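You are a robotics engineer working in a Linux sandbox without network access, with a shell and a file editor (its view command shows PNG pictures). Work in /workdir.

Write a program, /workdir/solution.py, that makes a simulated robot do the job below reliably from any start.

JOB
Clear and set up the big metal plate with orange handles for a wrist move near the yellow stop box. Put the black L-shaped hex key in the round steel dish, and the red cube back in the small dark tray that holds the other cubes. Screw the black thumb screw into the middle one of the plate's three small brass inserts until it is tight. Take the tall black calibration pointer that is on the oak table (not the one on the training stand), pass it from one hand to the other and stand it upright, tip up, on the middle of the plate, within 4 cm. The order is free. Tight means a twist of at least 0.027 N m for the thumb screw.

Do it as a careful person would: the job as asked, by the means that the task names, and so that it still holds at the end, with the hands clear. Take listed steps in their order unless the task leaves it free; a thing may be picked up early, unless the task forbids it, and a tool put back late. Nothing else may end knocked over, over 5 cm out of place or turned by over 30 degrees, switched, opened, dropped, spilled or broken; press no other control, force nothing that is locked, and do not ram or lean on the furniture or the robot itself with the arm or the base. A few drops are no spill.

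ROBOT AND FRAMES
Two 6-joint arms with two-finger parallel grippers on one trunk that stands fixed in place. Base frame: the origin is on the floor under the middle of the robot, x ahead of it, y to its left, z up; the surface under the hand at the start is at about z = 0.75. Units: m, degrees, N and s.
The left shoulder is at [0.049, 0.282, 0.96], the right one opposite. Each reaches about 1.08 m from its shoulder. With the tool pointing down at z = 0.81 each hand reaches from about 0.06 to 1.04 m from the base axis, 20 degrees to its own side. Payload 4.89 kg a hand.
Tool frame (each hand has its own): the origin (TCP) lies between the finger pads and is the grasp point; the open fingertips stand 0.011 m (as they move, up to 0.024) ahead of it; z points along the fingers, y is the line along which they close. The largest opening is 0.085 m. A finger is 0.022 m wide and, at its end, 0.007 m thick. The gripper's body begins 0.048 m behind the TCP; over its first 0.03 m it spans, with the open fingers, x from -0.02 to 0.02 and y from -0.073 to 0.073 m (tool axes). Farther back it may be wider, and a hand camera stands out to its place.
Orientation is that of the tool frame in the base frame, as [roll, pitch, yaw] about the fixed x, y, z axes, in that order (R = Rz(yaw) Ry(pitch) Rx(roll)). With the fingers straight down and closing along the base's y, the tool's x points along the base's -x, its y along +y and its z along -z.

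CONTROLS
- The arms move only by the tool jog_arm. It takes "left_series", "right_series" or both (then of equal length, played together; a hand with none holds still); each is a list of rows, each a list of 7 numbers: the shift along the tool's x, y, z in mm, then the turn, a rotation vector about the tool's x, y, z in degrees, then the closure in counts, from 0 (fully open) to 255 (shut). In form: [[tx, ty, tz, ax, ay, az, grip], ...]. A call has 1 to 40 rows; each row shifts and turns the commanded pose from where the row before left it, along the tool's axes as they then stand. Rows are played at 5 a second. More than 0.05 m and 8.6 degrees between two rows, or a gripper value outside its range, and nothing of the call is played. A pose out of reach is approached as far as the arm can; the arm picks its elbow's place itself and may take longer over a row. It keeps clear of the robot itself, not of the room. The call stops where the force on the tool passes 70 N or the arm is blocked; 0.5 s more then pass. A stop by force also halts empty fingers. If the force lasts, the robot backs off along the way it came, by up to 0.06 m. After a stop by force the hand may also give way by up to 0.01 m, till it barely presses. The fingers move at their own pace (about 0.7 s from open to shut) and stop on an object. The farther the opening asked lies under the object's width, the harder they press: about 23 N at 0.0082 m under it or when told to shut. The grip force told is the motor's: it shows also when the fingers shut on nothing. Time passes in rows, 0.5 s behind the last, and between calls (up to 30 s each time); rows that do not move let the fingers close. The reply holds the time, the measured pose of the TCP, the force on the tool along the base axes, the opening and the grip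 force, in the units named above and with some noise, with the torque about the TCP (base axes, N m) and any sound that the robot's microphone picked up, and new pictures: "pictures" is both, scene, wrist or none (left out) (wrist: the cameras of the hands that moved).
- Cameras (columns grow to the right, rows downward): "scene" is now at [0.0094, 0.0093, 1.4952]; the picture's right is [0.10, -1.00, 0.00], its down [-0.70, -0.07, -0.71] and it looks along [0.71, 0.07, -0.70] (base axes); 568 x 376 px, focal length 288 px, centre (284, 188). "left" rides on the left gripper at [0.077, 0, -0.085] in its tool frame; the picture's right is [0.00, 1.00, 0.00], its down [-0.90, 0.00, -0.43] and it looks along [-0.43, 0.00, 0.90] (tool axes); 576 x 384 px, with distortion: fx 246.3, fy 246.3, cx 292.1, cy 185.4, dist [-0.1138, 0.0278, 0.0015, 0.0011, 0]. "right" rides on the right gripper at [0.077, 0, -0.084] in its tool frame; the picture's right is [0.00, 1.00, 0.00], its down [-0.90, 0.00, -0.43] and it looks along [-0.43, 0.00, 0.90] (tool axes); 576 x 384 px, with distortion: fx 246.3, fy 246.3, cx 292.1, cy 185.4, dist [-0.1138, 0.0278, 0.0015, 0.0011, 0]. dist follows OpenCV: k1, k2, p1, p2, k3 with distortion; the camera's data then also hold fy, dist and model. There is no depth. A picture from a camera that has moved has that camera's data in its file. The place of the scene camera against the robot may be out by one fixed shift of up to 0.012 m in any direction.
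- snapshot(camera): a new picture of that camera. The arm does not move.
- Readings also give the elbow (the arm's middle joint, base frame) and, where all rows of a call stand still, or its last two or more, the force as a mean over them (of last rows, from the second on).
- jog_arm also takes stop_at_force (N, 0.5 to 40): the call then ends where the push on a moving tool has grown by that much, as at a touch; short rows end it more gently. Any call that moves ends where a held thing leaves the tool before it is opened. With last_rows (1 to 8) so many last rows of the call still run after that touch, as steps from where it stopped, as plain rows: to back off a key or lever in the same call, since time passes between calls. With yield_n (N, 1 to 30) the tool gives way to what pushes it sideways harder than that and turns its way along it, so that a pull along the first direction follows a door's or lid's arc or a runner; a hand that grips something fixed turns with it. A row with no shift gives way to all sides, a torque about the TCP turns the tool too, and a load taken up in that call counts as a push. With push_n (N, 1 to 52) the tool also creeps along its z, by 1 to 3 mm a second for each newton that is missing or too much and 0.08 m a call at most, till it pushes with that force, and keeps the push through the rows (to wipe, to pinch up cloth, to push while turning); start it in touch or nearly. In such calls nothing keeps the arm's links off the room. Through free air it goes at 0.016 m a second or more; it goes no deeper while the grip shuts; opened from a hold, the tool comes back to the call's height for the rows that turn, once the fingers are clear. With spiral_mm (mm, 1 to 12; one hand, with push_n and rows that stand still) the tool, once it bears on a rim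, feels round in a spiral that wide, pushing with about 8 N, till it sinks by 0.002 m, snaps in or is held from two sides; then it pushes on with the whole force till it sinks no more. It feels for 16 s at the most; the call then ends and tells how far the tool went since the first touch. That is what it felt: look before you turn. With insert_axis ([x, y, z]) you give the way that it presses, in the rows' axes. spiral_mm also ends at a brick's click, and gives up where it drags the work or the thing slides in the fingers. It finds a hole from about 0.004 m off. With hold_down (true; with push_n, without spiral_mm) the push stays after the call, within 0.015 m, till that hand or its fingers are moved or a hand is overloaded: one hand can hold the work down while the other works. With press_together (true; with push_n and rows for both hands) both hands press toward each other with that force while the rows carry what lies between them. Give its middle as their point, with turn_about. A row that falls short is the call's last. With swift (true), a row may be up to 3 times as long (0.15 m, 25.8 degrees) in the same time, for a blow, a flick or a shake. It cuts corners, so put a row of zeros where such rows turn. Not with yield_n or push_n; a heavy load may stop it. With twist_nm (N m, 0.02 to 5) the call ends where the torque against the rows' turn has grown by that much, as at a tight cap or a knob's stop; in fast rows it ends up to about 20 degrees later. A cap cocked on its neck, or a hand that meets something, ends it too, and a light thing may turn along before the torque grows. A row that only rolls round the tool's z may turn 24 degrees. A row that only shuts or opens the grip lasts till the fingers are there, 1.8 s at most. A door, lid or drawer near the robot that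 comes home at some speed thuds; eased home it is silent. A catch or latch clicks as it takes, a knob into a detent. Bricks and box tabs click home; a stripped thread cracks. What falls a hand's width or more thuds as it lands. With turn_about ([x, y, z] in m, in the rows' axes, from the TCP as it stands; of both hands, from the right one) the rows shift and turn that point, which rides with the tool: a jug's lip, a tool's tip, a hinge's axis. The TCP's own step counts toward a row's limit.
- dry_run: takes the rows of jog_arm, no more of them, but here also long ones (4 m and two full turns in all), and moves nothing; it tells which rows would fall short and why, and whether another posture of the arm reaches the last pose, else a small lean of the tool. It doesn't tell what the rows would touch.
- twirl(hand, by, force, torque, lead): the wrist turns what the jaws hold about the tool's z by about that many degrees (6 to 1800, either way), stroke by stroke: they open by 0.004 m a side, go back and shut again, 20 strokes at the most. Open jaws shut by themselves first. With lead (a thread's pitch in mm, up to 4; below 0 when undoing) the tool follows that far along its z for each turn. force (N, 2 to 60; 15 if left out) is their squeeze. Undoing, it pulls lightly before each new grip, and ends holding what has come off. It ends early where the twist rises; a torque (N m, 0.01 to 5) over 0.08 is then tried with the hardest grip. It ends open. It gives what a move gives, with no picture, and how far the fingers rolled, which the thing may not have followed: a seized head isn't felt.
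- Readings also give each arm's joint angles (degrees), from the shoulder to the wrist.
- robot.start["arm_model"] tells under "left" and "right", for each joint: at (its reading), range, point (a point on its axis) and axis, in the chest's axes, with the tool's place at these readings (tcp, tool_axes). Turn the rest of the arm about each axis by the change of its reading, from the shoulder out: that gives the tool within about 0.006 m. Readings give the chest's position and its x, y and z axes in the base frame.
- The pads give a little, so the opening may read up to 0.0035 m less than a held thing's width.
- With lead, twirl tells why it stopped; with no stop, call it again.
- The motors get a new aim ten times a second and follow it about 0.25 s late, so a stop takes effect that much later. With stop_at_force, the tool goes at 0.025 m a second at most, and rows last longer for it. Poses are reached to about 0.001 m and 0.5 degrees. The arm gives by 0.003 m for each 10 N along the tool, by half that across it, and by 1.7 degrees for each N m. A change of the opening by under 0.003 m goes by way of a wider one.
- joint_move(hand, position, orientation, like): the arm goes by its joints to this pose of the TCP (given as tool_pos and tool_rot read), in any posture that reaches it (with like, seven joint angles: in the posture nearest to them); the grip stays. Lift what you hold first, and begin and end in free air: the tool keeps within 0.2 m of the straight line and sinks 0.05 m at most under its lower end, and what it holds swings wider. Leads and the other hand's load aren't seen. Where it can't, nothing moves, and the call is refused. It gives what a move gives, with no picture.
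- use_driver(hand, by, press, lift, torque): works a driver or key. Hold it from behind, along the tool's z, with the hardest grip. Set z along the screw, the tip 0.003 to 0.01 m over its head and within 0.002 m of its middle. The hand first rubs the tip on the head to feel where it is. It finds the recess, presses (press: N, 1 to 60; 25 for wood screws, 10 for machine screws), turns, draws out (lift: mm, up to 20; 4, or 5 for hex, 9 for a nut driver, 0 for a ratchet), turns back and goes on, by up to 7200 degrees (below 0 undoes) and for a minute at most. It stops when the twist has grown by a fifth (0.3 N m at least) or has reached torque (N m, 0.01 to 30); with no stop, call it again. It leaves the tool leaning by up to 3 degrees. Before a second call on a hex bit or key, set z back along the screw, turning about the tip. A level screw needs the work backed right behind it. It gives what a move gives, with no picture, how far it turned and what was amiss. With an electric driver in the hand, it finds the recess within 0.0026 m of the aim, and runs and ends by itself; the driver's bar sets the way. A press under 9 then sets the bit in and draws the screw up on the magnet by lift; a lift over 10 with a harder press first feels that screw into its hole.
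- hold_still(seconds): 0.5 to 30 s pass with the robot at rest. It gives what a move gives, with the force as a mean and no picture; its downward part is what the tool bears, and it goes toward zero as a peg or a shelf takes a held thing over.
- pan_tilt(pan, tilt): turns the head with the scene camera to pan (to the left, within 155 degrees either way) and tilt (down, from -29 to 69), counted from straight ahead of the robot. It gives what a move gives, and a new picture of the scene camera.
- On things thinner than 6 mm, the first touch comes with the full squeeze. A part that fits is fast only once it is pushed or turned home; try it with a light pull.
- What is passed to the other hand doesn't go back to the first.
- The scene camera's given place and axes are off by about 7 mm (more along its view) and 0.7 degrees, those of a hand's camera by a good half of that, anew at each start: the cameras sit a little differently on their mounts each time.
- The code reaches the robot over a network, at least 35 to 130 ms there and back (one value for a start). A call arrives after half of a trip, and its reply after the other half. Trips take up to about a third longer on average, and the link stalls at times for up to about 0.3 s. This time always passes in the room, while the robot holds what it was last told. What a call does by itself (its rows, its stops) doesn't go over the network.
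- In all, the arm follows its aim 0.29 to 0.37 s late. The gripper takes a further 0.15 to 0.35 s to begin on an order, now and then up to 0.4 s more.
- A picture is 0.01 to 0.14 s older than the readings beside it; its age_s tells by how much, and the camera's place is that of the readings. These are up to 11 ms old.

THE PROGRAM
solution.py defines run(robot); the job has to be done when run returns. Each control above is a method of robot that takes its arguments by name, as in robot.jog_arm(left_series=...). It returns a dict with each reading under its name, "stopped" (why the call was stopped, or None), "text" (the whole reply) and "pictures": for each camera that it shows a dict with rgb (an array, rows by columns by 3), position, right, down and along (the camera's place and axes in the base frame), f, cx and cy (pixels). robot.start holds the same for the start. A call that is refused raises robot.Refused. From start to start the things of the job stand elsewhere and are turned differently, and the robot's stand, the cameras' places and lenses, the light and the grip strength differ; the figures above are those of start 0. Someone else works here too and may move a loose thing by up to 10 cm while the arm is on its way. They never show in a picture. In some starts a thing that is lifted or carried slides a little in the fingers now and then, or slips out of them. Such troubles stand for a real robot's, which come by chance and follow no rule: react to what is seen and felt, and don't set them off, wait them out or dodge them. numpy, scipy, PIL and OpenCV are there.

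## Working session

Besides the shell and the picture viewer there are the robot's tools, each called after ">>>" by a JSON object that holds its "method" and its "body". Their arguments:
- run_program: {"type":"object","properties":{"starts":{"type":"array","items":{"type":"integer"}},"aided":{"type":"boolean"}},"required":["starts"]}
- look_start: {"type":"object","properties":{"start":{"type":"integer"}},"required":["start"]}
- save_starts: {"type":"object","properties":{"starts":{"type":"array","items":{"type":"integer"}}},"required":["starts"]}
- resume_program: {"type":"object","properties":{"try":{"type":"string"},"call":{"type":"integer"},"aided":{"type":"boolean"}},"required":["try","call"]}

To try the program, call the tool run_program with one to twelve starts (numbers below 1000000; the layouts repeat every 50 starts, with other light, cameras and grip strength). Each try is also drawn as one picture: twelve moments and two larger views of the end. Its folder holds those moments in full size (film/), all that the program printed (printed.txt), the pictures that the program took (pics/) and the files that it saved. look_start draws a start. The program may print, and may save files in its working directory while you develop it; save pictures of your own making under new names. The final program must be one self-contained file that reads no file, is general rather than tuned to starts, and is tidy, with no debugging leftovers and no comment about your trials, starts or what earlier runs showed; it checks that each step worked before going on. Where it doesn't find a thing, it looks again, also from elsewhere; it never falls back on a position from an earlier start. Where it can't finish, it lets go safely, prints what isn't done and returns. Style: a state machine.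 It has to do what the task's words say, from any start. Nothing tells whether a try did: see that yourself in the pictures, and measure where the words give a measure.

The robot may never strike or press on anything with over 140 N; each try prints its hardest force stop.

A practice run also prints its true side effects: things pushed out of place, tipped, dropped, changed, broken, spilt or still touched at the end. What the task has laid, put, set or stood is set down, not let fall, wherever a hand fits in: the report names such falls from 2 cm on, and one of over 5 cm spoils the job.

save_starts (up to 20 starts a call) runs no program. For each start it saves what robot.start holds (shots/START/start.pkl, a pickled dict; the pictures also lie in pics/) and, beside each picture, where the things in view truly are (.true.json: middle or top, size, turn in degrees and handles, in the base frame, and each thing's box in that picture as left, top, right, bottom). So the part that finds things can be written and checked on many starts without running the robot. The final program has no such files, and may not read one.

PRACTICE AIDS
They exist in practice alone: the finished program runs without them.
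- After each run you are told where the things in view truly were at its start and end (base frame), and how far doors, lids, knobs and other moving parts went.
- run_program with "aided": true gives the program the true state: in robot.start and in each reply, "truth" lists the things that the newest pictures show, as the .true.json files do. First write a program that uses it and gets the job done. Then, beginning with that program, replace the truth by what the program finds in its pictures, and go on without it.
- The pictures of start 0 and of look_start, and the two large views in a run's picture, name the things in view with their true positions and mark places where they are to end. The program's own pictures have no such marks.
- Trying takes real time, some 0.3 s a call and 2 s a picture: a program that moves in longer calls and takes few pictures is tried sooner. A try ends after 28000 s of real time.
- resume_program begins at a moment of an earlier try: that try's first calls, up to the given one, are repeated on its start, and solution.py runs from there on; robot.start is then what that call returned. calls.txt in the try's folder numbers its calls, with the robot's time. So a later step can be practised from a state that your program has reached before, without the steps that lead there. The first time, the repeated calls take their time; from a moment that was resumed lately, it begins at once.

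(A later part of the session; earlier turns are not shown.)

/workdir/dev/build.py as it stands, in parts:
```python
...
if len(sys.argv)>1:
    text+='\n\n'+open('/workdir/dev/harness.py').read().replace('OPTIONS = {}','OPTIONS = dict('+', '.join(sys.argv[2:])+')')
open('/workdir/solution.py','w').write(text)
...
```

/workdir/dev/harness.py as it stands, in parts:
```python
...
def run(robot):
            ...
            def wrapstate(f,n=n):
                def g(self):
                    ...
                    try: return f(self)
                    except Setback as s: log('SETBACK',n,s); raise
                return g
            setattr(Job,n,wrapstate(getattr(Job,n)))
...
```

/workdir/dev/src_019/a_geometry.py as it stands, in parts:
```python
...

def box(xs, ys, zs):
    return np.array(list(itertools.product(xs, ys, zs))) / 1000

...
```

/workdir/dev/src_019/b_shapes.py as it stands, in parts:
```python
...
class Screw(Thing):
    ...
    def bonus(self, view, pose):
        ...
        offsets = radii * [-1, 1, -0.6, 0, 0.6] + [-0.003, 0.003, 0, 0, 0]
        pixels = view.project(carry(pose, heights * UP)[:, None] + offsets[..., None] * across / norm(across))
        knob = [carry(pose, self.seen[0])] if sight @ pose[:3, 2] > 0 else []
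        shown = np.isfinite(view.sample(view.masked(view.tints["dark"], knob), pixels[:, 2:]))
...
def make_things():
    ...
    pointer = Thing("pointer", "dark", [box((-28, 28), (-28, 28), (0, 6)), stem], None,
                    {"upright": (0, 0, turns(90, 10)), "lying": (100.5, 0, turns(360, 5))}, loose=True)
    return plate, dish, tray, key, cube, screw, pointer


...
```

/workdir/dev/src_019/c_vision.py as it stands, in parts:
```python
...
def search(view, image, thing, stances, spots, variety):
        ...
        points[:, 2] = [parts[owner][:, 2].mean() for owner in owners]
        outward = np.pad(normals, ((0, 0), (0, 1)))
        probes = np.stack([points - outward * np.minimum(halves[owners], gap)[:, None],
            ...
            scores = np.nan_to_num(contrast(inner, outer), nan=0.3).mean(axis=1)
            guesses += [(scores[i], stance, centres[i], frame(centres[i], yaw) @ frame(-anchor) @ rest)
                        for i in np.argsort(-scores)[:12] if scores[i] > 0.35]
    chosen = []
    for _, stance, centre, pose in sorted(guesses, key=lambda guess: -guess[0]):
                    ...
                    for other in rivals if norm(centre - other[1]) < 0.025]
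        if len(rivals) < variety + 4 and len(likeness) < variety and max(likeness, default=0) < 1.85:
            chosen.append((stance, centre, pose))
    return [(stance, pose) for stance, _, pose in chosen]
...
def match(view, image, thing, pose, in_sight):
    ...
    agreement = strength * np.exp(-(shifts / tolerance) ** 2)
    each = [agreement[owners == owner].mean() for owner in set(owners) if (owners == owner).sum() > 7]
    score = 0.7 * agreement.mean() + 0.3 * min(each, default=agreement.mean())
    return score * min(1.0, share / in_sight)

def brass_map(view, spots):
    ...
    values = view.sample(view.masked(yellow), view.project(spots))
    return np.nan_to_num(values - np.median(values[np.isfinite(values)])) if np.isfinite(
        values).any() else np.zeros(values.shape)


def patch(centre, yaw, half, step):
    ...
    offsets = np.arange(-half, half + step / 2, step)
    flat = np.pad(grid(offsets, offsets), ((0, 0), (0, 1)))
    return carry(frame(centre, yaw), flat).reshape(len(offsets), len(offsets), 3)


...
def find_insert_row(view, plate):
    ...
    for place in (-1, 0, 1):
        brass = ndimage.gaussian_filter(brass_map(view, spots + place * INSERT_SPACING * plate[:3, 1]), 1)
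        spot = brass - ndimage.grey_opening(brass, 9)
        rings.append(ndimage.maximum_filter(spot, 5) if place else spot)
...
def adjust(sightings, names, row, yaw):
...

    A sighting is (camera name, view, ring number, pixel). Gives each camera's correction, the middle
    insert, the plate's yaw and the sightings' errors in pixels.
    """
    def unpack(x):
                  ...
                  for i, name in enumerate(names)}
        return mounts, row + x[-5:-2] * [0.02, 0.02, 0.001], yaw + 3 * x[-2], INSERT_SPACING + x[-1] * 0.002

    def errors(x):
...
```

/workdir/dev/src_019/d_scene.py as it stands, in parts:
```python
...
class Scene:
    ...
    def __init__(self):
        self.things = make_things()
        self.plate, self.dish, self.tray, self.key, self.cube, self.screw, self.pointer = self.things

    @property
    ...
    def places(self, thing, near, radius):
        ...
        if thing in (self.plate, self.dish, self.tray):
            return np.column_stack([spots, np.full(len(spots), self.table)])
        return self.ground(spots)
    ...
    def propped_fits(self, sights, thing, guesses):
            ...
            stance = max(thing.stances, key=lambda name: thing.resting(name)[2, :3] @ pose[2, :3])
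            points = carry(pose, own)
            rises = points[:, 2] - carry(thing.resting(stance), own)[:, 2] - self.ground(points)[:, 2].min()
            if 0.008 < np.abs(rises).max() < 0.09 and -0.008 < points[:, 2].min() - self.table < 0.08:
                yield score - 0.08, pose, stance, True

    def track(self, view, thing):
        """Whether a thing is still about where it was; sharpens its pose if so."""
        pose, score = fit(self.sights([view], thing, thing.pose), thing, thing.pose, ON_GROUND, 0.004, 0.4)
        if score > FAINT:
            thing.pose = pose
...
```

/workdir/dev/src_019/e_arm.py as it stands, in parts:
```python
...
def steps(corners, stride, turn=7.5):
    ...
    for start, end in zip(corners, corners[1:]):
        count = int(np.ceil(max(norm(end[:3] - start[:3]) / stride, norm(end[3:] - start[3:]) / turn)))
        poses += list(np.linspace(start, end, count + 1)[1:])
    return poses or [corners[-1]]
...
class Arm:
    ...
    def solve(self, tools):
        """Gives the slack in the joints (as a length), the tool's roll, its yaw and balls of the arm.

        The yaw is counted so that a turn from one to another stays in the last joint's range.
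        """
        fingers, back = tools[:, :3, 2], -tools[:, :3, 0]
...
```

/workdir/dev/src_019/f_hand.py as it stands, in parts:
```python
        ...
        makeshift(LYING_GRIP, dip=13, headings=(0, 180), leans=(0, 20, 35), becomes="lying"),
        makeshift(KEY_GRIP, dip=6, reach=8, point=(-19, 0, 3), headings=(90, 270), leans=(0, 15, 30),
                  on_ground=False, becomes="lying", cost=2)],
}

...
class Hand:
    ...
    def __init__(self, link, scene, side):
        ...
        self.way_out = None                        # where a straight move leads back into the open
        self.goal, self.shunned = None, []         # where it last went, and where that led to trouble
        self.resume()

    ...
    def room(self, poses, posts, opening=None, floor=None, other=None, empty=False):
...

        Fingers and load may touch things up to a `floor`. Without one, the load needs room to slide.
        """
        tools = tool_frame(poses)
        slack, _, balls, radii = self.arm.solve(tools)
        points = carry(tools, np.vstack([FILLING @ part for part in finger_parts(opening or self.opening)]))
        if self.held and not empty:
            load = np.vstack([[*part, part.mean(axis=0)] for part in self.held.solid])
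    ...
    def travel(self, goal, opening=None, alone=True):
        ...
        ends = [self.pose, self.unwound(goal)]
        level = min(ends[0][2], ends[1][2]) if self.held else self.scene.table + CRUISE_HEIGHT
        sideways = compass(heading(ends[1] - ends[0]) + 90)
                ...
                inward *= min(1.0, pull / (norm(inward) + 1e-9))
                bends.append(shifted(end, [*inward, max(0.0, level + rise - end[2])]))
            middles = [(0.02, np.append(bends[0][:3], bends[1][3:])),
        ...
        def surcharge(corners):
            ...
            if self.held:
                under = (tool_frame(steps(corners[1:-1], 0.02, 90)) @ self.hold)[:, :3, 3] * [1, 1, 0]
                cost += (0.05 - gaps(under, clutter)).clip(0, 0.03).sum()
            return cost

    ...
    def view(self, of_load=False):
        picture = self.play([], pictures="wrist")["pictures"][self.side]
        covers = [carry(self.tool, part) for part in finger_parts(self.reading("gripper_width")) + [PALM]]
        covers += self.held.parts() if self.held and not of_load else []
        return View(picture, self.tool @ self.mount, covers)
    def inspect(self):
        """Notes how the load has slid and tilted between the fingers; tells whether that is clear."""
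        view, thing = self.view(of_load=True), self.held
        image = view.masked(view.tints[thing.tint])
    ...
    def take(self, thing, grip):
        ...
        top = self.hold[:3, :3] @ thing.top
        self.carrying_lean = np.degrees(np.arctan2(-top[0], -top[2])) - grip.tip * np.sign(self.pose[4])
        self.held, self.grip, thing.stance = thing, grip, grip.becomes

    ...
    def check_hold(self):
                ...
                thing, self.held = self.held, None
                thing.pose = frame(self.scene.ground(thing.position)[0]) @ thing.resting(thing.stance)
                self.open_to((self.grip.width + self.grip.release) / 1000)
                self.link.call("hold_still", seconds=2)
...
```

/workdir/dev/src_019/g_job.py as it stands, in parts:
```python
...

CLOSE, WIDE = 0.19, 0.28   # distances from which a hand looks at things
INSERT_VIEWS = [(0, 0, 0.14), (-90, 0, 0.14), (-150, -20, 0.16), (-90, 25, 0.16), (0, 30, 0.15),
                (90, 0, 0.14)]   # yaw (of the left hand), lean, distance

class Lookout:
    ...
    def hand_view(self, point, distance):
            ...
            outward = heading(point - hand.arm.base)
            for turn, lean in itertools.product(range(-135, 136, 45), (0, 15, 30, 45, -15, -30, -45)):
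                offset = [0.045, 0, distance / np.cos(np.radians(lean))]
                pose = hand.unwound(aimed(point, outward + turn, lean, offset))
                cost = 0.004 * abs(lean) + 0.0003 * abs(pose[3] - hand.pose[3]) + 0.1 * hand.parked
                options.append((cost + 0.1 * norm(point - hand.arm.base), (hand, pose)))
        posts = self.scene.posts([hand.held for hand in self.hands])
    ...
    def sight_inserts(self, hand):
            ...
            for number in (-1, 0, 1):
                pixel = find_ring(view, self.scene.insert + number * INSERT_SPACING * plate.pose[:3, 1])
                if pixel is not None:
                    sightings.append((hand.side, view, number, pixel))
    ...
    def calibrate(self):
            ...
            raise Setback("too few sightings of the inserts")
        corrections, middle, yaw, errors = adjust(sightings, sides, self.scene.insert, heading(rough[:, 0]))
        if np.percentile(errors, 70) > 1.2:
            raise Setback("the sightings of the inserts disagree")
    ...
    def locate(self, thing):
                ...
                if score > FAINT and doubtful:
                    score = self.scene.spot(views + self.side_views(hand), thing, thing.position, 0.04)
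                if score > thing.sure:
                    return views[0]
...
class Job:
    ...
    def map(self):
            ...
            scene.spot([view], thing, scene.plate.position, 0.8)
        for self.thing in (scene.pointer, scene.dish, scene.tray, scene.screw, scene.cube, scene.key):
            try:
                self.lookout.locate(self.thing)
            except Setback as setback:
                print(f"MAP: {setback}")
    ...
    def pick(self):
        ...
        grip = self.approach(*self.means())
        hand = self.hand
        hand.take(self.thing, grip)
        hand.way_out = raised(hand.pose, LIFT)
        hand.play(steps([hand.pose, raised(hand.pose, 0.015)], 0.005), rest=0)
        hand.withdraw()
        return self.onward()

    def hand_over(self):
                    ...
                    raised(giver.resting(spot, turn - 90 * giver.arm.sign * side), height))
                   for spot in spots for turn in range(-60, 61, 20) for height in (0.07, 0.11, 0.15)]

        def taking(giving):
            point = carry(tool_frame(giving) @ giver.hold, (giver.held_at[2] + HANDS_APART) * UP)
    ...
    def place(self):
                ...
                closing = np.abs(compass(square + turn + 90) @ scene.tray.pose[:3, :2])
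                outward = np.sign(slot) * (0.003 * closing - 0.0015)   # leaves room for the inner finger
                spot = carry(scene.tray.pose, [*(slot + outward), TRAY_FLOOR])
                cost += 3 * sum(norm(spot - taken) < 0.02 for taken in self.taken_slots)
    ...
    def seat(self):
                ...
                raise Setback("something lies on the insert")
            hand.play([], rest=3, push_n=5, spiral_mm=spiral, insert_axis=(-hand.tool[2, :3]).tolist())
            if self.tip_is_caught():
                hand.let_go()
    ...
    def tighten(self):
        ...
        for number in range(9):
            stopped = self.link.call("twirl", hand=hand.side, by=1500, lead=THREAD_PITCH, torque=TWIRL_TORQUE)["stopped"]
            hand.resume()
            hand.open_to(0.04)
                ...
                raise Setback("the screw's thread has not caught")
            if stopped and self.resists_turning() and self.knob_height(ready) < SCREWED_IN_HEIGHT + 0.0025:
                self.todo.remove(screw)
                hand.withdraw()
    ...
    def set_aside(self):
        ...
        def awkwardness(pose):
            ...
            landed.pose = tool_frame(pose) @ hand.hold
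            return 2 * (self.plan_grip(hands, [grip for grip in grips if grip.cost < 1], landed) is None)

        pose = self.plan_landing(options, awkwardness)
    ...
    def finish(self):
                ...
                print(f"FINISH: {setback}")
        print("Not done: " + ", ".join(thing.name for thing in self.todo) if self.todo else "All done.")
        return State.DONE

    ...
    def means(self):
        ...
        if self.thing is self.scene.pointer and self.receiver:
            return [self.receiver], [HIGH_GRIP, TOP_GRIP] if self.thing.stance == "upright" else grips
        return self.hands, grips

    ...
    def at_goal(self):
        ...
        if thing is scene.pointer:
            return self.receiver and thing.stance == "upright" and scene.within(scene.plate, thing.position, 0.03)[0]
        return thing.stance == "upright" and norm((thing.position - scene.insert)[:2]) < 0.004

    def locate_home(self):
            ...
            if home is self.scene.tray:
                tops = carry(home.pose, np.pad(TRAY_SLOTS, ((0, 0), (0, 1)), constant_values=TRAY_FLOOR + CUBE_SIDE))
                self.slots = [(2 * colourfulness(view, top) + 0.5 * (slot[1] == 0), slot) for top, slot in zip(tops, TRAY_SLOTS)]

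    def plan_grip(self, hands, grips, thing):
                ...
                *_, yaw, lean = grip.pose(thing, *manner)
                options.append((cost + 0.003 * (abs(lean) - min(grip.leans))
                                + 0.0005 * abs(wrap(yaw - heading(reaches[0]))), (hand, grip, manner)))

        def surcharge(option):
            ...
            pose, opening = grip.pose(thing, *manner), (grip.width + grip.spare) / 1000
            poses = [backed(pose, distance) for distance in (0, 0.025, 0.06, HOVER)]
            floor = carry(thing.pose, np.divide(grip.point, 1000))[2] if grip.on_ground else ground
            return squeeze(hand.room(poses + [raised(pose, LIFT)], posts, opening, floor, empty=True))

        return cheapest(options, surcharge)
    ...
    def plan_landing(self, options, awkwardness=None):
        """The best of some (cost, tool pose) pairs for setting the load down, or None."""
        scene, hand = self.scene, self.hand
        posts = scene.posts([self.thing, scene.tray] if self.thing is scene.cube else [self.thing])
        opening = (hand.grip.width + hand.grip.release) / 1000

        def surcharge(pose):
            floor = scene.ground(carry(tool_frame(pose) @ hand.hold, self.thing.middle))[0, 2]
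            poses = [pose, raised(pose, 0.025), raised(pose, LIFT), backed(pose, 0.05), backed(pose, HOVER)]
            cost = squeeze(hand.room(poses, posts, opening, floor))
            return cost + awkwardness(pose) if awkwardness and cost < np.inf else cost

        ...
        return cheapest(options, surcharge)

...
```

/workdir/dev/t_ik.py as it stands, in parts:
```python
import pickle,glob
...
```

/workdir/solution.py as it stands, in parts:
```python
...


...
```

```bash
cd /workdir && for f in dev/src/*.py; do awk -v f=$(basename $f) 'length>100 {print f":"NR" ("length")"}' $f; done | tr '\n' ' '; cat dev/mock.py | head -120
```

```text
b_shapes.py:67 (110) b_shapes.py:111 (103) c_vision.py:92 (103) c_vision.py:99 (101) c_vision.py:155 (102) c_vision.py:188 (106) c_vision.py:217 (101) c_vision.py:223 (108) d_scene.py:15 (101) d_scene.py:106 (108) d_scene.py:107 (102) d_scene.py:112 (107) e_arm.py:42 (103) e_arm.py:89 (102) f_hand.py:88 (101) f_hand.py:131 (102) f_hand.py:162 (101) f_hand.py:166 (108) f_hand.py:270 (102) f_hand.py:296 (106) f_hand.py:301 (102) f_hand.py:325 (104) f_hand.py:337 (102) g_job.py:29 (102) g_job.py:69 (104) g_job.py:81 (108) g_job.py:119 (103) g_job.py:193 (102) g_job.py:243 (101) g_job.py:288 (105) g_job.py:316 (103) g_job.py:331 (121) g_job.py:339 (107) g_job.py:348 (134) g_job.py:350 (116) g_job.py:357 (105) g_job.py:394 (104) g_job.py:408 (102) g_job.py:430 (117) g_job.py:439 (117) g_job.py:440 (129) g_job.py:453 (103) g_job.py:460 (102) g_job.py:503 (108) g_job.py:507 (111) g_job.py:511 (102) g_job.py:557 (101) import pickle,json,sys,time,glob,collections
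exec('\n'.join(open(f).read() for f in sorted(glob.glob('/workdir/dev/src/[a-z]_*.py'))))
from tab import truth
import os; os.chdir('/workdir')
np.set_printoptions(precision=3,suppress=True,linewidth=170)
NAMES={'plate':'fixture plate','dish':'steel parts dish','tray':'cube tray','hex key':'hex key','red cube':'red practice cube','thumb screw':'thumb screw','pointer':'calibration pointer'}
class Mock:
    class Refused(Exception): pass
    def __init__(s,n,seed,move,drop):
        s.start=pickle.load(open(f'shots/{n}/start.pkl','rb')); s.W=W=Scene(); T=truth(n); s.rng=np.random.default_rng(seed); s.move,s.drop=move,drop
        P=np.array([*T['fixture plate']['centre'][:2],.75]); W.plate.pose=frame(P)
        def put(t,xy,yaw): t.pose=frame(W.ground(np.array(xy))[0],yaw)@t.resting('upright')
        put(W.key,P[:2]+[-.052,-.16],-90); put(W.cube,P[:2]+[-.057,0],0); put(W.screw,P[:2]+[-.457,.03],0)
        put(W.pointer,T.get('calibration pointer',{'centre':P+[-.53,-.22,0]})['centre'][:2],20); put(W.tray,P[:2]+[-.345,.195],0); put(W.dish,T.get('steel parts dish',{'centre':P+[-.43,-.33,0]})['centre'][:2],0)
        s.T={h:frame(s.start[h+'_tool_pos'],*s.start[h+'_tool_rot'][::-1]) for h in('left','right')}; s.w={h:.085 for h in s.T}; s.held={h:None for h in s.T}; s.t=0; s.calls=s.pics=0; s.turns=0; s.log=[]
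    def reply(s,stopped=None,pics=()):
        r={'stopped':stopped,'pictures':{p:s.start['pictures'][p] for p in pics}}; s.calls+=1; s.pics+=len(pics); s.t+=0.6
        for h,T in s.T.items():
            r[h+'_tool_pos']=T[:3,3].copy(); r[h+'_tool_rot']=Rotation.from_matrix(T[:3,:3]).as_euler('xyz',degrees=True); r[h+'_gripper_width']=s.w[h]
        return r
    def scatter(s,t,radius,stance,turn):
        for _ in range(200):
            p=s.W.ground(t.position+s.rng.uniform(0.3,1)*radius*compass(s.rng.uniform(0,360)))[0]
            pose=frame(p,s.rng.uniform(0,360) if turn else heading(t.pose[:,0]))@t.resting(stance); pts=carry(pose,np.vstack(t.solid)); posts=s.W.posts([t])
            if gaps(pts,posts[posts[:,-1]>p[2]+.002]).min()>0.008 and np.ptp(s.W.ground(pts)[:,2])==0 and s.W.in_work_area(pts).all(): t.pose,t.stance=pose,stance; return
            radius*=1.01
    def rest(s,t):
        up=t.pose[2,:3]; t.stance=max(t.stances,key=lambda k:t.resting(k)[2,:3]@up)
        if t is s.W.screw and abs(up[2])<.8: t.stance='lying' if up[2]<.25 else 'leaning'; t.pose=frame(s.W.ground(t.position)[0],heading(t.pose[:,2]))@t.resting(t.stance)
    def jog_arm(s,pictures=None,stop_at_force=None,twist_nm=None,left_series=None,right_series=None,**kw):
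        h='left' if left_series else 'right'; rows=left_series or right_series; assert 1<=len(rows)<=40
        if stop_at_force==4 and len(rows)>6 and max(norm(r[:3]) for r in rows)>15: s.log.append('TIGHT')
        if twist_nm: return s.reply('twist')
        for r in rows:
            assert norm(r[:3])<=50 and norm(r[3:6])<=8.6,r
            D=np.eye(4); D[:3,3]=np.array(r[:3])/1000; D[:3,:3]=Rotation.from_rotvec(r[3:6],degrees=True).as_matrix(); old=s.T[h]; s.T[h]=T=old@D; s.t+=.2
            w=.085*(1-r[6]/255); H=s.held[h]
            if H and w>H[2]+.002:
                s.held[h]=None; s.rest(H[0]); H=None
            if not H:
                for t,wd in ((s.W.key,.0055),(s.W.cube,.03),(s.W.screw,.0234),(s.W.pointer,.0144),(s.W.pointer,.006)):
                    pts=np.vstack([np.linspace(p[:len(p)//2].mean(0),p[len(p)//2:].mean(0),25) for p in (t.seen if t is not s.W.pointer else [t.seen[1][:40]])]); q=carry(inverse(T)@t.pose,pts if wd!=.006 else np.array([[-.019,0,.003]]))
                    if w<wd<=s.w[h] and ((abs(q[:,0])<.016)&(abs(q[:,1])<.008)&(q[:,2]<.0305)&(q[:,2]>-.02)).any(): H=s.held[h]=(t,inverse(T)@t.pose,wd)
            s.w[h]=max(w,H[2]) if H else w
            if H and H[0] is s.W.screw and s.turns and stop_at_force and T[2,3]>old[2,3]: s.T[h]=old; return s.reply('force')
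            pts=np.vstack(H[0].solid)@H[1][:3,:3].T+H[1][:3,3] if H else np.vstack(finger_parts(s.w[h])); pts=carry(T,pts)
            depth=(s.W.ground(pts)[:,2]-pts[:,2]).max()
            if s.turns and s.w[h]<.01 and norm((T[:3,3]-s.W.insert)[:2])<.01: depth+=.022
            if stop_at_force and depth>0 and T[2,3]<old[2,3]:
                T[2,3]+=depth
                if H: H[0].pose=T@H[1]
                return s.reply('force')
            if depth>.002 and not(H and H[0] is s.W.key and 0): s.log.append(f'GROUND {depth:.3f}')
            if H: H[0].pose=T@H[1]
            if H and not s.held['left' if h=='right' else 'right'] and norm(r[:3])>8 and s.rng.random()<s.drop:
                s.held[h]=None; s.w[h]=0; s.scatter(H[0],.08,s.rng.choice(list(H[0].stances)),True); s.log.append(f'drop {H[0].name} {H[0].stance} {H[0].position}'); return s.reply('left the tool')
        r=s.reply(pics=[h] if pictures=='wrist' else [])
        if len(rows)==4 and s.held[h] and s.held[h][0] is s.W.screw and norm(rows[0][:3])<3.1: r[h+'_tool_pos'][:2]=s.spot
        elif 'push_n' in kw: s.spot=s.T[h][:2,3].copy()
        return r
    def pan_tilt(s,**k): return s.reply(pics=['scene'])
    def hold_still(s,seconds): s.t+=seconds; return s.reply()
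    def twirl(s,**k): s.turns+=1; s.t+=60; return s.reply('twist' if s.turns>3 else None)
def trial(n,seed=0,move=0,drop=0,verbose=False):
    M=Mock(n,seed,move,drop); true={t.name:t for t in M.W.things}
    if move:
        for t in (M.W.key,M.W.cube,M.W.screw,M.W.pointer): M.scatter(t,.1,'upright',seed%2)
    def spot(self,view,t,near,radius):
        if norm((true[t.name].position-near)[:2])>radius: return False
        t.pose,t.stance=true[t.name].pose.copy(),true[t.name].stance; return True
    Hand.inspect=lambda self:True; Scene.spot=spot; Scene.track=lambda self,view,t: spot(self,view,t,t.position,.01)
    globals()['View']=lambda *a:type('V',(),{'pose':np.eye(4),'stand_at':lambda *a:0})(); globals()['colourfulness']=lambda v,top:0.0 if carry(inverse(true['tray'].pose),top)[:2]@[1,-1]<-.05 else .6
    def cal(self):
        for hand in self.hands:
            k=0
            for yaw,lean,d in INSERT_VIEWS:
                pose=aimed(self.scene.insert,yaw*hand.arm.sign,lean,[0.01,0,d])
                if hand.room([pose],self.scene.posts())[0]>=.005: hand.travel(pose); k+=1
            if k<5: M.log.append(f'cal {hand.side} {k}')
    Lookout.calibrate=cal
    J=Job(M); globals()['print']=lambda *a:M.log.append(' '.join(map(str,a)))
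    take=Hand.take; let=Hand.let_go
    def tk(self,t,g): M.log.append(f'{self.side[0]}:{t.name[-5:]} {self.pose[3]:.0f}/{self.pose[4]:.0f}'+('*' if g.cost>.5 else '')); return take(self,t,g)
    def lg(self,*a): M.log.append(f'>{self.pose[3]:.0f}/{self.pose[4]:.0f}'); return let(self,*a)
    Hand.take,Hand.let_go=tk,lg; t0=time.time()
    try: J.run()
    finally: Hand.take,Hand.let_go=take,let; del globals()['print']; print(n,seed,f't={M.t:.0f} calls={M.calls} pics={M.pics} cpu={time.time()-t0:.0f}',' | '.join(M.log))
if __name__=='__main__':
    a=sys.argv
    for n in range(int(a[1]),int(a[2])): trial(n%20,n,int(a[3]),float(a[4]))
```

```bash
cd /workdir/dev && (time python3 mock.py 0 4 1 0.0 | sed 's/cpu=[0-9]*//' > /tmp/mock_before.txt) 2>&1 | tail -3; cut -c1-250 /tmp/mock_before.txt
cat > /tmp/tidy1.py <<'EOF'
import sys; sys.path.insert(0,'/workdir/dev')
from ed import ed
ed('b_shapes',
"""        pixels = view.project(carry(pose, heights * UP)[:, None] + offsets[..., None] * across / norm(across))
""","""        shank = carry(pose, heights * UP)[:, None]
        pixels = view.project(shank + offsets[..., None] * across / norm(across))
""",
"""                    {"upright": (0, 0, turns(90, 10)), "lying": (100.5, 0, turns(360, 5))}, loose=True)
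""","""                    {"upright": (0, 0, turns(90, 10)), "lying": (100.5, 0, turns(360, 5))},
                    loose=True)
""")
ed('c_vision',
"""            guesses += [(scores[i], stance, centres[i], frame(centres[i], yaw) @ frame(-anchor) @ rest)
                        for i in np.argsort(-scores)[:12] if scores[i] > 0.35]
""","""            turned = frame(yaw=yaw) @ frame(-anchor) @ rest
            guesses += [(scores[i], stance, centres[i], frame(centres[i]) @ turned)
                        for i in np.argsort(-scores)[:12] if scores[i] > 0.35]
""",
"""        if len(rivals) < variety + 4 and len(likeness) < variety and max(likeness, default=0) < 1.85:
""","""        is_new = len(likeness) < variety and max(likeness, default=0) < 1.85
        if is_new and len(rivals) < variety + 4:
""",
"""    each = [agreement[owners == owner].mean() for owner in set(owners) if (owners == owner).sum() > 7]
""","""    each = [agreement[owners == owner].mean() for owner in set(owners)
            if (owners == owner).sum() > 7]
""",
"""    return np.nan_to_num(values - np.median(values[np.isfinite(values)])) if np.isfinite(
        values).any() else np.zeros(values.shape)
""","""    seen = values[np.isfinite(values)]
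    return np.nan_to_num(values - (np.median(seen) if len(seen) else 0))
""",
"""        brass = ndimage.gaussian_filter(brass_map(view, spots + place * INSERT_SPACING * plate[:3, 1]), 1)
""","""        brass = brass_map(view, spots + place * INSERT_SPACING * plate[:3, 1])
        brass = ndimage.gaussian_filter(brass, 1)
""",
"""    A sighting is (camera name, view, ring number, pixel). Gives each camera's correction, the middle
    insert, the plate's yaw and the sightings' errors in pixels.
""","""    A sighting is (camera name, view, ring number, pixel). Gives each camera's correction, the
    middle insert, the plate's yaw and the sightings' errors in pixels.
""",
"""        return mounts, row + x[-5:-2] * [0.02, 0.02, 0.001], yaw + 3 * x[-2], INSERT_SPACING + x[-1] * 0.002
""","""        middle = row + x[-5:-2] * [0.02, 0.02, 0.001]
        return mounts, middle, yaw + 3 * x[-2], INSERT_SPACING + x[-1] * 0.002
""")
ed('d_scene',
"""        self.plate, self.dish, self.tray, self.key, self.cube, self.screw, self.pointer = self.things
""","""        self.plate, self.dish, self.tray = self.things[:3]
        self.key, self.cube, self.screw, self.pointer = self.things[3:]
""",
"""            points = carry(pose, own)
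            rises = points[:, 2] - carry(thing.resting(stance), own)[:, 2] - self.ground(points)[:, 2].min()
            if 0.008 < np.abs(rises).max() < 0.09 and -0.008 < points[:, 2].min() - self.table < 0.08:
""","""            points = carry(pose, own)
            at_rest = carry(thing.resting(stance), own)[:, 2] + self.ground(points)[:, 2].min()
            rise, lowest = np.abs(points[:, 2] - at_rest).max(), points[:, 2].min() - self.table
            if 0.008 < rise < 0.09 and -0.008 < lowest < 0.08:
""",
"""        pose, score = fit(self.sights([view], thing, thing.pose), thing, thing.pose, ON_GROUND, 0.004, 0.4)
""","""        sights = self.sights([view], thing, thing.pose)
        pose, score = fit(sights, thing, thing.pose, ON_GROUND, slack=0.004, in_sight=0.4)
""")
ed('e_arm',
"""        count = int(np.ceil(max(norm(end[:3] - start[:3]) / stride, norm(end[3:] - start[3:]) / turn)))
""","""        change = end - start
        count = int(np.ceil(max(norm(change[:3]) / stride, norm(change[3:]) / turn)))
""",
'''        """Gives the slack in the joints (as a length), the tool's roll, its yaw and balls of the arm.

        The yaw is counted so that a turn from one to another stays in the last joint's range.
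''','''        """Gives the slack in the joints, the tool's yaw, and middles and radii of the arm's balls.

        The slack is told as a length. The yaw is counted so that a turn from one to another stays
        in the last joint's range.
''')
ed('f_hand',
"""        makeshift(KEY_GRIP, dip=6, reach=8, point=(-19, 0, 3), headings=(90, 270), leans=(0, 15, 30),
                  on_ground=False, becomes="lying", cost=2)],
""","""        makeshift(KEY_GRIP, dip=6, reach=8, point=(-19, 0, 3), headings=(90, 270),
                  leans=(0, 15, 30), on_ground=False, becomes="lying", cost=2)],
""",
"""        self.goal, self.shunned = None, []         # where it last went, and where that led to trouble
""","""        self.goal, self.shunned = None, []         # where it last went; goals that led to trouble
""",
"""        Fingers and load may touch things up to a `floor`. Without one, the load needs room to slide.
""","""        Fingers and load may touch things up to a `floor`. Without one, a load needs room to slide.
""",
"""        points = carry(tools, np.vstack([FILLING @ part for part in finger_parts(opening or self.opening)]))
""","""        fingers = [FILLING @ part for part in finger_parts(opening or self.opening)]
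        points = carry(tools, np.vstack(fingers))
""",
"""                under = (tool_frame(steps(corners[1:-1], 0.02, 90)) @ self.hold)[:, :3, 3] * [1, 1, 0]
                cost += (0.05 - gaps(under, clutter)).clip(0, 0.03).sum()
""","""                loads = tool_frame(steps(corners[1:-1], 0.02, 90)) @ self.hold
                cost += (0.05 - gaps(loads[:, :3, 3] * [1, 1, 0], clutter)).clip(0, 0.03).sum()
""",
"""        covers = [carry(self.tool, part) for part in finger_parts(self.reading("gripper_width")) + [PALM]]
""","""        gripper = finger_parts(self.reading("gripper_width")) + [PALM]
        covers = [carry(self.tool, part) for part in gripper]
""",
'''        """Notes how the load has slid and tilted between the fingers; tells whether that is clear."""
''','''        """Notes how the load has slid and tilted in the fingers; tells whether that is clear."""
''',
"""        self.carrying_lean = np.degrees(np.arctan2(-top[0], -top[2])) - grip.tip * np.sign(self.pose[4])
""","""        level_lean = np.degrees(np.arctan2(-top[0], -top[2]))
        self.carrying_lean = level_lean - grip.tip * np.sign(self.pose[4])
""",
"""                thing.pose = frame(self.scene.ground(thing.position)[0]) @ thing.resting(thing.stance)
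""","""                under = self.scene.ground(thing.position)[0]
                thing.pose = frame(under) @ thing.resting(thing.stance)
""")
ed('g_job',
"""            for turn, lean in itertools.product(range(-135, 136, 45), (0, 15, 30, 45, -15, -30, -45)):
                offset = [0.045, 0, distance / np.cos(np.radians(lean))]
                pose = hand.unwound(aimed(point, outward + turn, lean, offset))
                cost = 0.004 * abs(lean) + 0.0003 * abs(pose[3] - hand.pose[3]) + 0.1 * hand.parked
""","""            for turn, lean in itertools.product(range(-135, 136, 45), LOOKING_LEANS):
                offset = [0.045, 0, distance / np.cos(np.radians(lean))]
                pose = hand.unwound(aimed(point, outward + turn, lean, offset))
                cost = 0.004 * abs(lean) + 0.0003 * abs(pose[3] - hand.pose[3]) + 0.1 * hand.parked
""",
"""CLOSE, WIDE = 0.19, 0.28   # distances from which a hand looks at things
""","""CLOSE, WIDE = 0.19, 0.28   # distances from which a hand looks at things
LOOKING_LEANS = (0, 15, 30, 45, -15, -30, -45)
""",
"""                pixel = find_ring(view, self.scene.insert + number * INSERT_SPACING * plate.pose[:3, 1])
""","""                guess = self.scene.insert + number * INSERT_SPACING * plate.pose[:3, 1]
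                pixel = find_ring(view, guess)
""",
"""        corrections, middle, yaw, errors = adjust(sightings, sides, self.scene.insert, heading(rough[:, 0]))
""","""        corrections, middle, yaw, errors = adjust(sightings, sides, self.scene.insert, plate.yaw)
""",
"""                    score = self.scene.spot(views + self.side_views(hand), thing, thing.position, 0.04)
""","""                    views += self.side_views(hand)
                    score = self.scene.spot(views, thing, thing.position, 0.04)
""",
"""        for self.thing in (scene.pointer, scene.dish, scene.tray, scene.screw, scene.cube, scene.key):
            try:
                self.lookout.locate(self.thing)
""","""        for thing in (scene.pointer, scene.dish, scene.tray, scene.screw, scene.cube, scene.key):
            self.thing = thing
            try:
                self.lookout.locate(thing)
""",
"""                   for spot in spots for turn in range(-60, 61, 20) for height in (0.07, 0.11, 0.15)]
""","""                   for spot in spots for turn in range(-60, 61, 20)
                   for height in (0.07, 0.11, 0.15)]
""",
"""                outward = np.sign(slot) * (0.003 * closing - 0.0015)   # leaves room for the inner finger
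""","""                outward = np.sign(slot) * (0.003 * closing - 0.0015)   # room for the inner finger
""",
"""            hand.play([], rest=3, push_n=5, spiral_mm=spiral, insert_axis=(-hand.tool[2, :3]).tolist())
""","""            down = (-hand.tool[2, :3]).tolist()
            hand.play([], rest=3, push_n=5, spiral_mm=spiral, insert_axis=down)
""",
"""            stopped = self.link.call("twirl", hand=hand.side, by=1500, lead=THREAD_PITCH, torque=TWIRL_TORQUE)["stopped"]
""","""            reply = self.link.call("twirl", hand=hand.side, by=1500, lead=THREAD_PITCH,
                                   torque=TWIRL_TORQUE)
""",
"""            if stopped and self.resists_turning() and self.knob_height(ready) < SCREWED_IN_HEIGHT + 0.0025:
""","""            if (reply["stopped"] and self.resists_turning()
                    and self.knob_height(ready) < SCREWED_IN_HEIGHT + 0.0025):
""",
"""        hand = self.hand
        spots = carry(self.scene.plate.pose, np.pad(grid(np.arange(-0.55, 0.1, 0.07), np.arange(-0.3, 0.35, 0.07)), ((0, 0), (0, 1))))
        spots = [spot for spot in self.scene.ground(spots) if self.scene.is_free(spot, self.thing)]
        options = [(0.2 * norm(spot[:2] - hand.pose[:2]) + 0.5 * norm(spot[:2] - [0.6, 0]), hand.resting(spot, yaw))
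                   for spot in spots for yaw in range(0, 360, 45)]
        hands, grips = self.means()
""","""        scene, hand = self.scene, self.hand
        spots = level(grid(np.arange(-0.55, 0.1, 0.07), np.arange(-0.3, 0.35, 0.07)))
        spots = [spot for spot in scene.ground(carry(scene.plate.pose, spots))
                 if scene.is_free(spot, self.thing)]
        options = [(0.2 * norm(spot[:2] - hand.pose[:2]) + 0.5 * norm(spot[:2] - [0.6, 0]),
                    hand.resting(spot, yaw)) for spot in spots for yaw in range(0, 360, 45)]
        hands, grips = self.means()
        good_grips = [grip for grip in grips if grip.cost < 1]
""",
"""            return 2 * (self.plan_grip(hands, [grip for grip in grips if grip.cost < 1], landed) is None)
""","""            return 2 * (self.plan_grip(hands, good_grips, landed) is None)
""",
"""        print("Not done: " + ", ".join(thing.name for thing in self.todo) if self.todo else "All done.")
""","""        undone = ", ".join(thing.name for thing in self.todo)
        print(f"Not done: {undone}." if undone else "All done.")
""",
"""            return [self.receiver], [HIGH_GRIP, TOP_GRIP] if self.thing.stance == "upright" else grips
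""","""            upright = self.thing.stance == "upright"
            return [self.receiver], [HIGH_GRIP, TOP_GRIP] if upright else grips
""",
"""            return self.receiver and thing.stance == "upright" and scene.within(scene.plate, thing.position, 0.03)[0]
""","""            central = scene.within(scene.plate, thing.position, 0.03)[0]
            return central and thing.stance == "upright" and self.receiver is not None
""",
"""                tops = carry(home.pose, np.pad(TRAY_SLOTS, ((0, 0), (0, 1)), constant_values=TRAY_FLOOR + CUBE_SIDE))
                self.slots = [(2 * colourfulness(view, top) + 0.5 * (slot[1] == 0), slot) for top, slot in zip(tops, TRAY_SLOTS)]
""","""                tops = carry(home.pose, level(TRAY_SLOTS, TRAY_FLOOR + CUBE_SIDE))
                self.slots = [(2 * colourfulness(view, top) + 0.5 * (slot[1] == 0), slot)
                              for top, slot in zip(tops, TRAY_SLOTS)]
""",
"""                options.append((cost + 0.003 * (abs(lean) - min(grip.leans))
                                + 0.0005 * abs(wrap(yaw - heading(reaches[0]))), (hand, grip, manner)))
""","""                strain = (0.003 * (abs(lean) - min(grip.leans))
                          + 0.0005 * abs(wrap(yaw - heading(reaches[0]))))
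                options.append((cost + strain, (hand, grip, manner)))
""",
"""            poses = [backed(pose, distance) for distance in (0, 0.025, 0.06, HOVER)]
            floor = carry(thing.pose, np.divide(grip.point, 1000))[2] if grip.on_ground else ground
            return squeeze(hand.room(poses + [raised(pose, LIFT)], posts, opening, floor, empty=True))
""","""            poses = [backed(pose, way) for way in (0, 0.025, 0.06, HOVER)] + [raised(pose, LIFT)]
            floor = carry(thing.pose, np.divide(grip.point, 1000))[2] if grip.on_ground else ground
            return squeeze(hand.room(poses, posts, opening, floor, empty=True))
""",
"""            poses = [pose, raised(pose, 0.025), raised(pose, LIFT), backed(pose, 0.05), backed(pose, HOVER)]
""","""            poses = [raised(pose, height) for height in (0, 0.025, LIFT)]
            poses += [backed(pose, way) for way in (0.05, HOVER)]
""",
"""        options = [(cost + 0.0006 * abs(hand.unwound(pose)[3] - hand.pose[3]), pose) for cost, pose in options]
""","""        options = [(cost + 0.0006 * abs(hand.unwound(pose)[3] - hand.pose[3]), pose)
                   for cost, pose in options]
""",
'''        """Carries the load over a pose and lowers it till it touches; gives how far above that is."""
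''','''        """Lowers the load towards a pose till it touches; gives how far above the pose that is."""
''',
"""        turned = start - [0, 0, 0, 40, 0]
        stopped = hand.play(steps([start, turned], 0.03, turn=1.2), twist_nm=FINAL_TORQUE)["stopped"]
""","""        turning = steps([start, start - [0, 0, 0, 40, 0]], 0.03, turn=1.2)
        stopped = hand.play(turning, twist_nm=FINAL_TORQUE)["stopped"]
""")
ed('a_geometry',
"""def box(xs, ys, zs):
""",'''def level(flat, height=0.0):
    """Points in space from points in the plane."""
    return np.column_stack([flat, np.full(len(flat), height)])


def box(xs, ys, zs):
''')
ed('c_vision',
"outward = np.pad(normals, ((0, 0), (0, 1)))","outward = level(normals)",
"""    flat = np.pad(grid(offsets, offsets), ((0, 0), (0, 1)))
    return carry(frame(centre, yaw), flat).reshape(len(offsets), len(offsets), 3)
""","""    points = carry(frame(centre, yaw), level(grid(offsets, offsets)))
    return points.reshape(len(offsets), len(offsets), 3)
""")
ed('d_scene',"return np.column_stack([spots, np.full(len(spots), self.table)])","return level(spots, self.table)")
ed('f_hand',
"        level = min(ends[0][2], ends[1][2])","        lowest = min(ends[0][2], ends[1][2])",
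"max(0.0, level + rise - end[2])","max(0.0, lowest + rise - end[2])")
EOF
python3 /tmp/tidy1.py; awk 'length>100 {print FILENAME":"FNR": "$0}' src/*.py; grep -n "level" src/*.py | cut -c1-150
```

```text
real	1m2.707s
user	0m42.942s
sys	0m6.593s
0 0 t=609 calls=205 pics=46  r:x key 90/0 | >80/0 | l: cube 0/12 | >-0/12 | r:inter 50/-55 | l:inter -90/42 | >-90/-55 | >-80/42 | l:screw -100/0 | >-100/0 | l:screw -45/0 | All done.
1 1 t=606 calls=205 pics=46  r:x key 52/0 | >60/0 | l: cube -28/0 | >0/0 | l:inter 84/-55 | r:inter 70/42 | >70/-55 | >60/42 | l:screw -42/0 | >-40/-0 | l:screw -45/0 | All done.
2 2 t=632 calls=210 pics=46  l:x key -90/25 | >-120/25 | l: cube 0/24 | >0/24 | r:inter -60/-55 | l:inter -110/42 | >-110/-55 | >-80/42 | l:screw -40/0 | >-40/0 | l:screw -45/0 | All done.
3 3 t=610 calls=205 pics=46  r:x key 108/0 | >120/0 | l: cube -24/12 | >0/12 | l:inter -24/-55 | r:inter 90/42 | >90/-55 | >80/42 | l:screw 4/0 | >0/-0 | l:screw -45/0 | All done.
src/a_geometry.py:75:def level(flat, height=0.0):
src/c_vision.py:85:        outward = level(normals)
src/c_vision.py:173:    """Square of level points around a centre, as rows and columns."""
src/c_vision.py:175:    points = carry(frame(centre, yaw), level(grid(offsets, offsets)))
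src/d_scene.py:58:            return level(spots, self.table)
src/d_scene.py:121:        """Whether there is level ground all round a spot, with nothing but this thing near."""
src/e_arm.py:2:# A tool pose is (x, y, z, yaw, lean): the fingers close along a level line, and lean from straight
src/f_hand.py:327:        level_lean = np.degrees(np.arctan2(-top[0], -top[2]))
src/f_hand.py:328:        self.carrying_lean = level_lean - grip.tip * np.sign(self.pose[4])
src/g_job.py:356:        spots = level(grid(np.arange(-0.55, 0.1, 0.07), np.arange(-0.3, 0.35, 0.07)))
src/g_job.py:452:                tops = carry(home.pose, level(TRAY_SLOTS, TRAY_FLOOR + CUBE_SIDE))
```

```bash
cd /workdir/dev && python3 - <<'EOF'
from ed import ed
ed('a_geometry','''    """A step did not work out; the state machine recovers and tries again."""
''','''    """A step did not work out; the state machine recovers and tries again."""


FAILURES = (Setback, ValueError, IndexError)   # the last two: a picture that cannot be evaluated
''')
ed('g_job',
"""            except Setback as setback:
                print(f"{state.name}: {setback}")""","""            except FAILURES as failure:
                print(f"{state.name}: {failure}")""",
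"""            except Setback as setback:
                print(f"MAP: {setback}")""","""            except FAILURES as failure:
                print(f"MAP: {failure}")""",
"""            except Setback as setback:
                print(f"FINISH: {setback}")""","""            except FAILURES as failure:
                print(f"FINISH: {failure}")""")
s=open('harness.py').read().replace("except Setback as s: log('SETBACK',n,s); raise","except Setback as s: log('SETBACK',n,s); raise\n                    except Exception: log('ERROR',traceback.format_exc()); raise")
open('harness.py','w').write(s)
EOF
python3 mock.py 0 4 1 0.0 | sed 's/cpu=[0-9]*//' > /tmp/mock_after.txt; diff /tmp/mock_before.txt /tmp/mock_after.txt && echo same
cd /workdir && python3 dev/build.py && python3 - <<'EOF'
import ast,re,collections,builtins
src=open('/workdir/solution.py').read(); t=ast.parse(src)
loads=collections.Counter(); defs=set()
for n in ast.walk(t):
    if isinstance(n,ast.Name):
        if isinstance(n.ctx,ast.Load): loads[n.id]+=1
        else: defs.add(n.id)
    elif isinstance(n,ast.Attribute):
        if isinstance(n.ctx,ast.Load): loads[n.attr]+=1
        else: defs.add(n.attr)
    elif isinstance(n,(ast.FunctionDef,ast.ClassDef)): defs.add(n.name)
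    elif isinstance(n,ast.arg): defs.add(n.arg)
    elif isinstance(n,ast.alias): defs.add(n.asname or n.name)
    elif isinstance(n,ast.ExceptHandler) and n.name: defs.add(n.name)
print('never read:',sorted(d for d in defs if not loads[d]))
names={n.id for n in ast.walk(t) if isinstance(n,ast.Name) and isinstance(n.ctx,ast.Load)}
print('undefined:',sorted(names-defs-set(dir(builtins))))
for f in ast.walk(t):
    if isinstance(f,ast.FunctionDef):
        st={n.id for n in ast.walk(f) if isinstance(n,ast.Name) and isinstance(n.ctx,ast.Store)}|{a.arg for a in f.args.args}
        ld={n.id for n in ast.walk(f) if isinstance(n,ast.Name) and isinstance(n.ctx,ast.Load)}
        if st-ld-{'_','self'}: print(f.name,st-ld-{'_','self'})
EOF
```

```text
same
1725 lines
never read: ['_', '__init__', 'choose', 'find', 'finish', 'hand_over', 'pick', 'recover', 'seat', 'set_aside', 'survey', 'tighten']
undefined: []
bonus {'pose', 'view'}
solve {'ahead'}
```

```bash
cd /workdir/dev && python3 - <<'EOF'
from ed import ed
ed('e_arm',"        ahead, across = frame(yaw=swing)[:, :3, :2].transpose(2, 0, 1)\n","        across = frame(yaw=swing)[:, :3, 1]\n")
EOF
python3 mock.py 0 2 1 0.0 | sed 's/cpu=[0-9]*//' | cut -c1-220; cd /workdir; python3 dev/build.py dev; ls; ls runs 2>/dev/null | tail -5
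```

```text
0 0 t=609 calls=205 pics=46  r:x key 90/0 | >80/0 | l: cube 0/12 | >-0/12 | r:inter 50/-55 | l:inter -90/42 | >-90/-55 | >-80/42 | l:screw -100/0 | >-100/0 | l:screw -45/0 | All done.
1 1 t=606 calls=205 pics=46  r:x key 52/0 | >60/0 | l: cube -28/0 | >0/0 | l:inter 84/-55 | r:inter 70/42 | >70/-55 | >60/42 | l:screw -42/0 | >-40/-0 | l:screw -45/0 | All done.
1836 lines
dev
pics
runs
shots
solution.py
start0
018_start61
018_start62
018_start63
018_start64
018_start65
```

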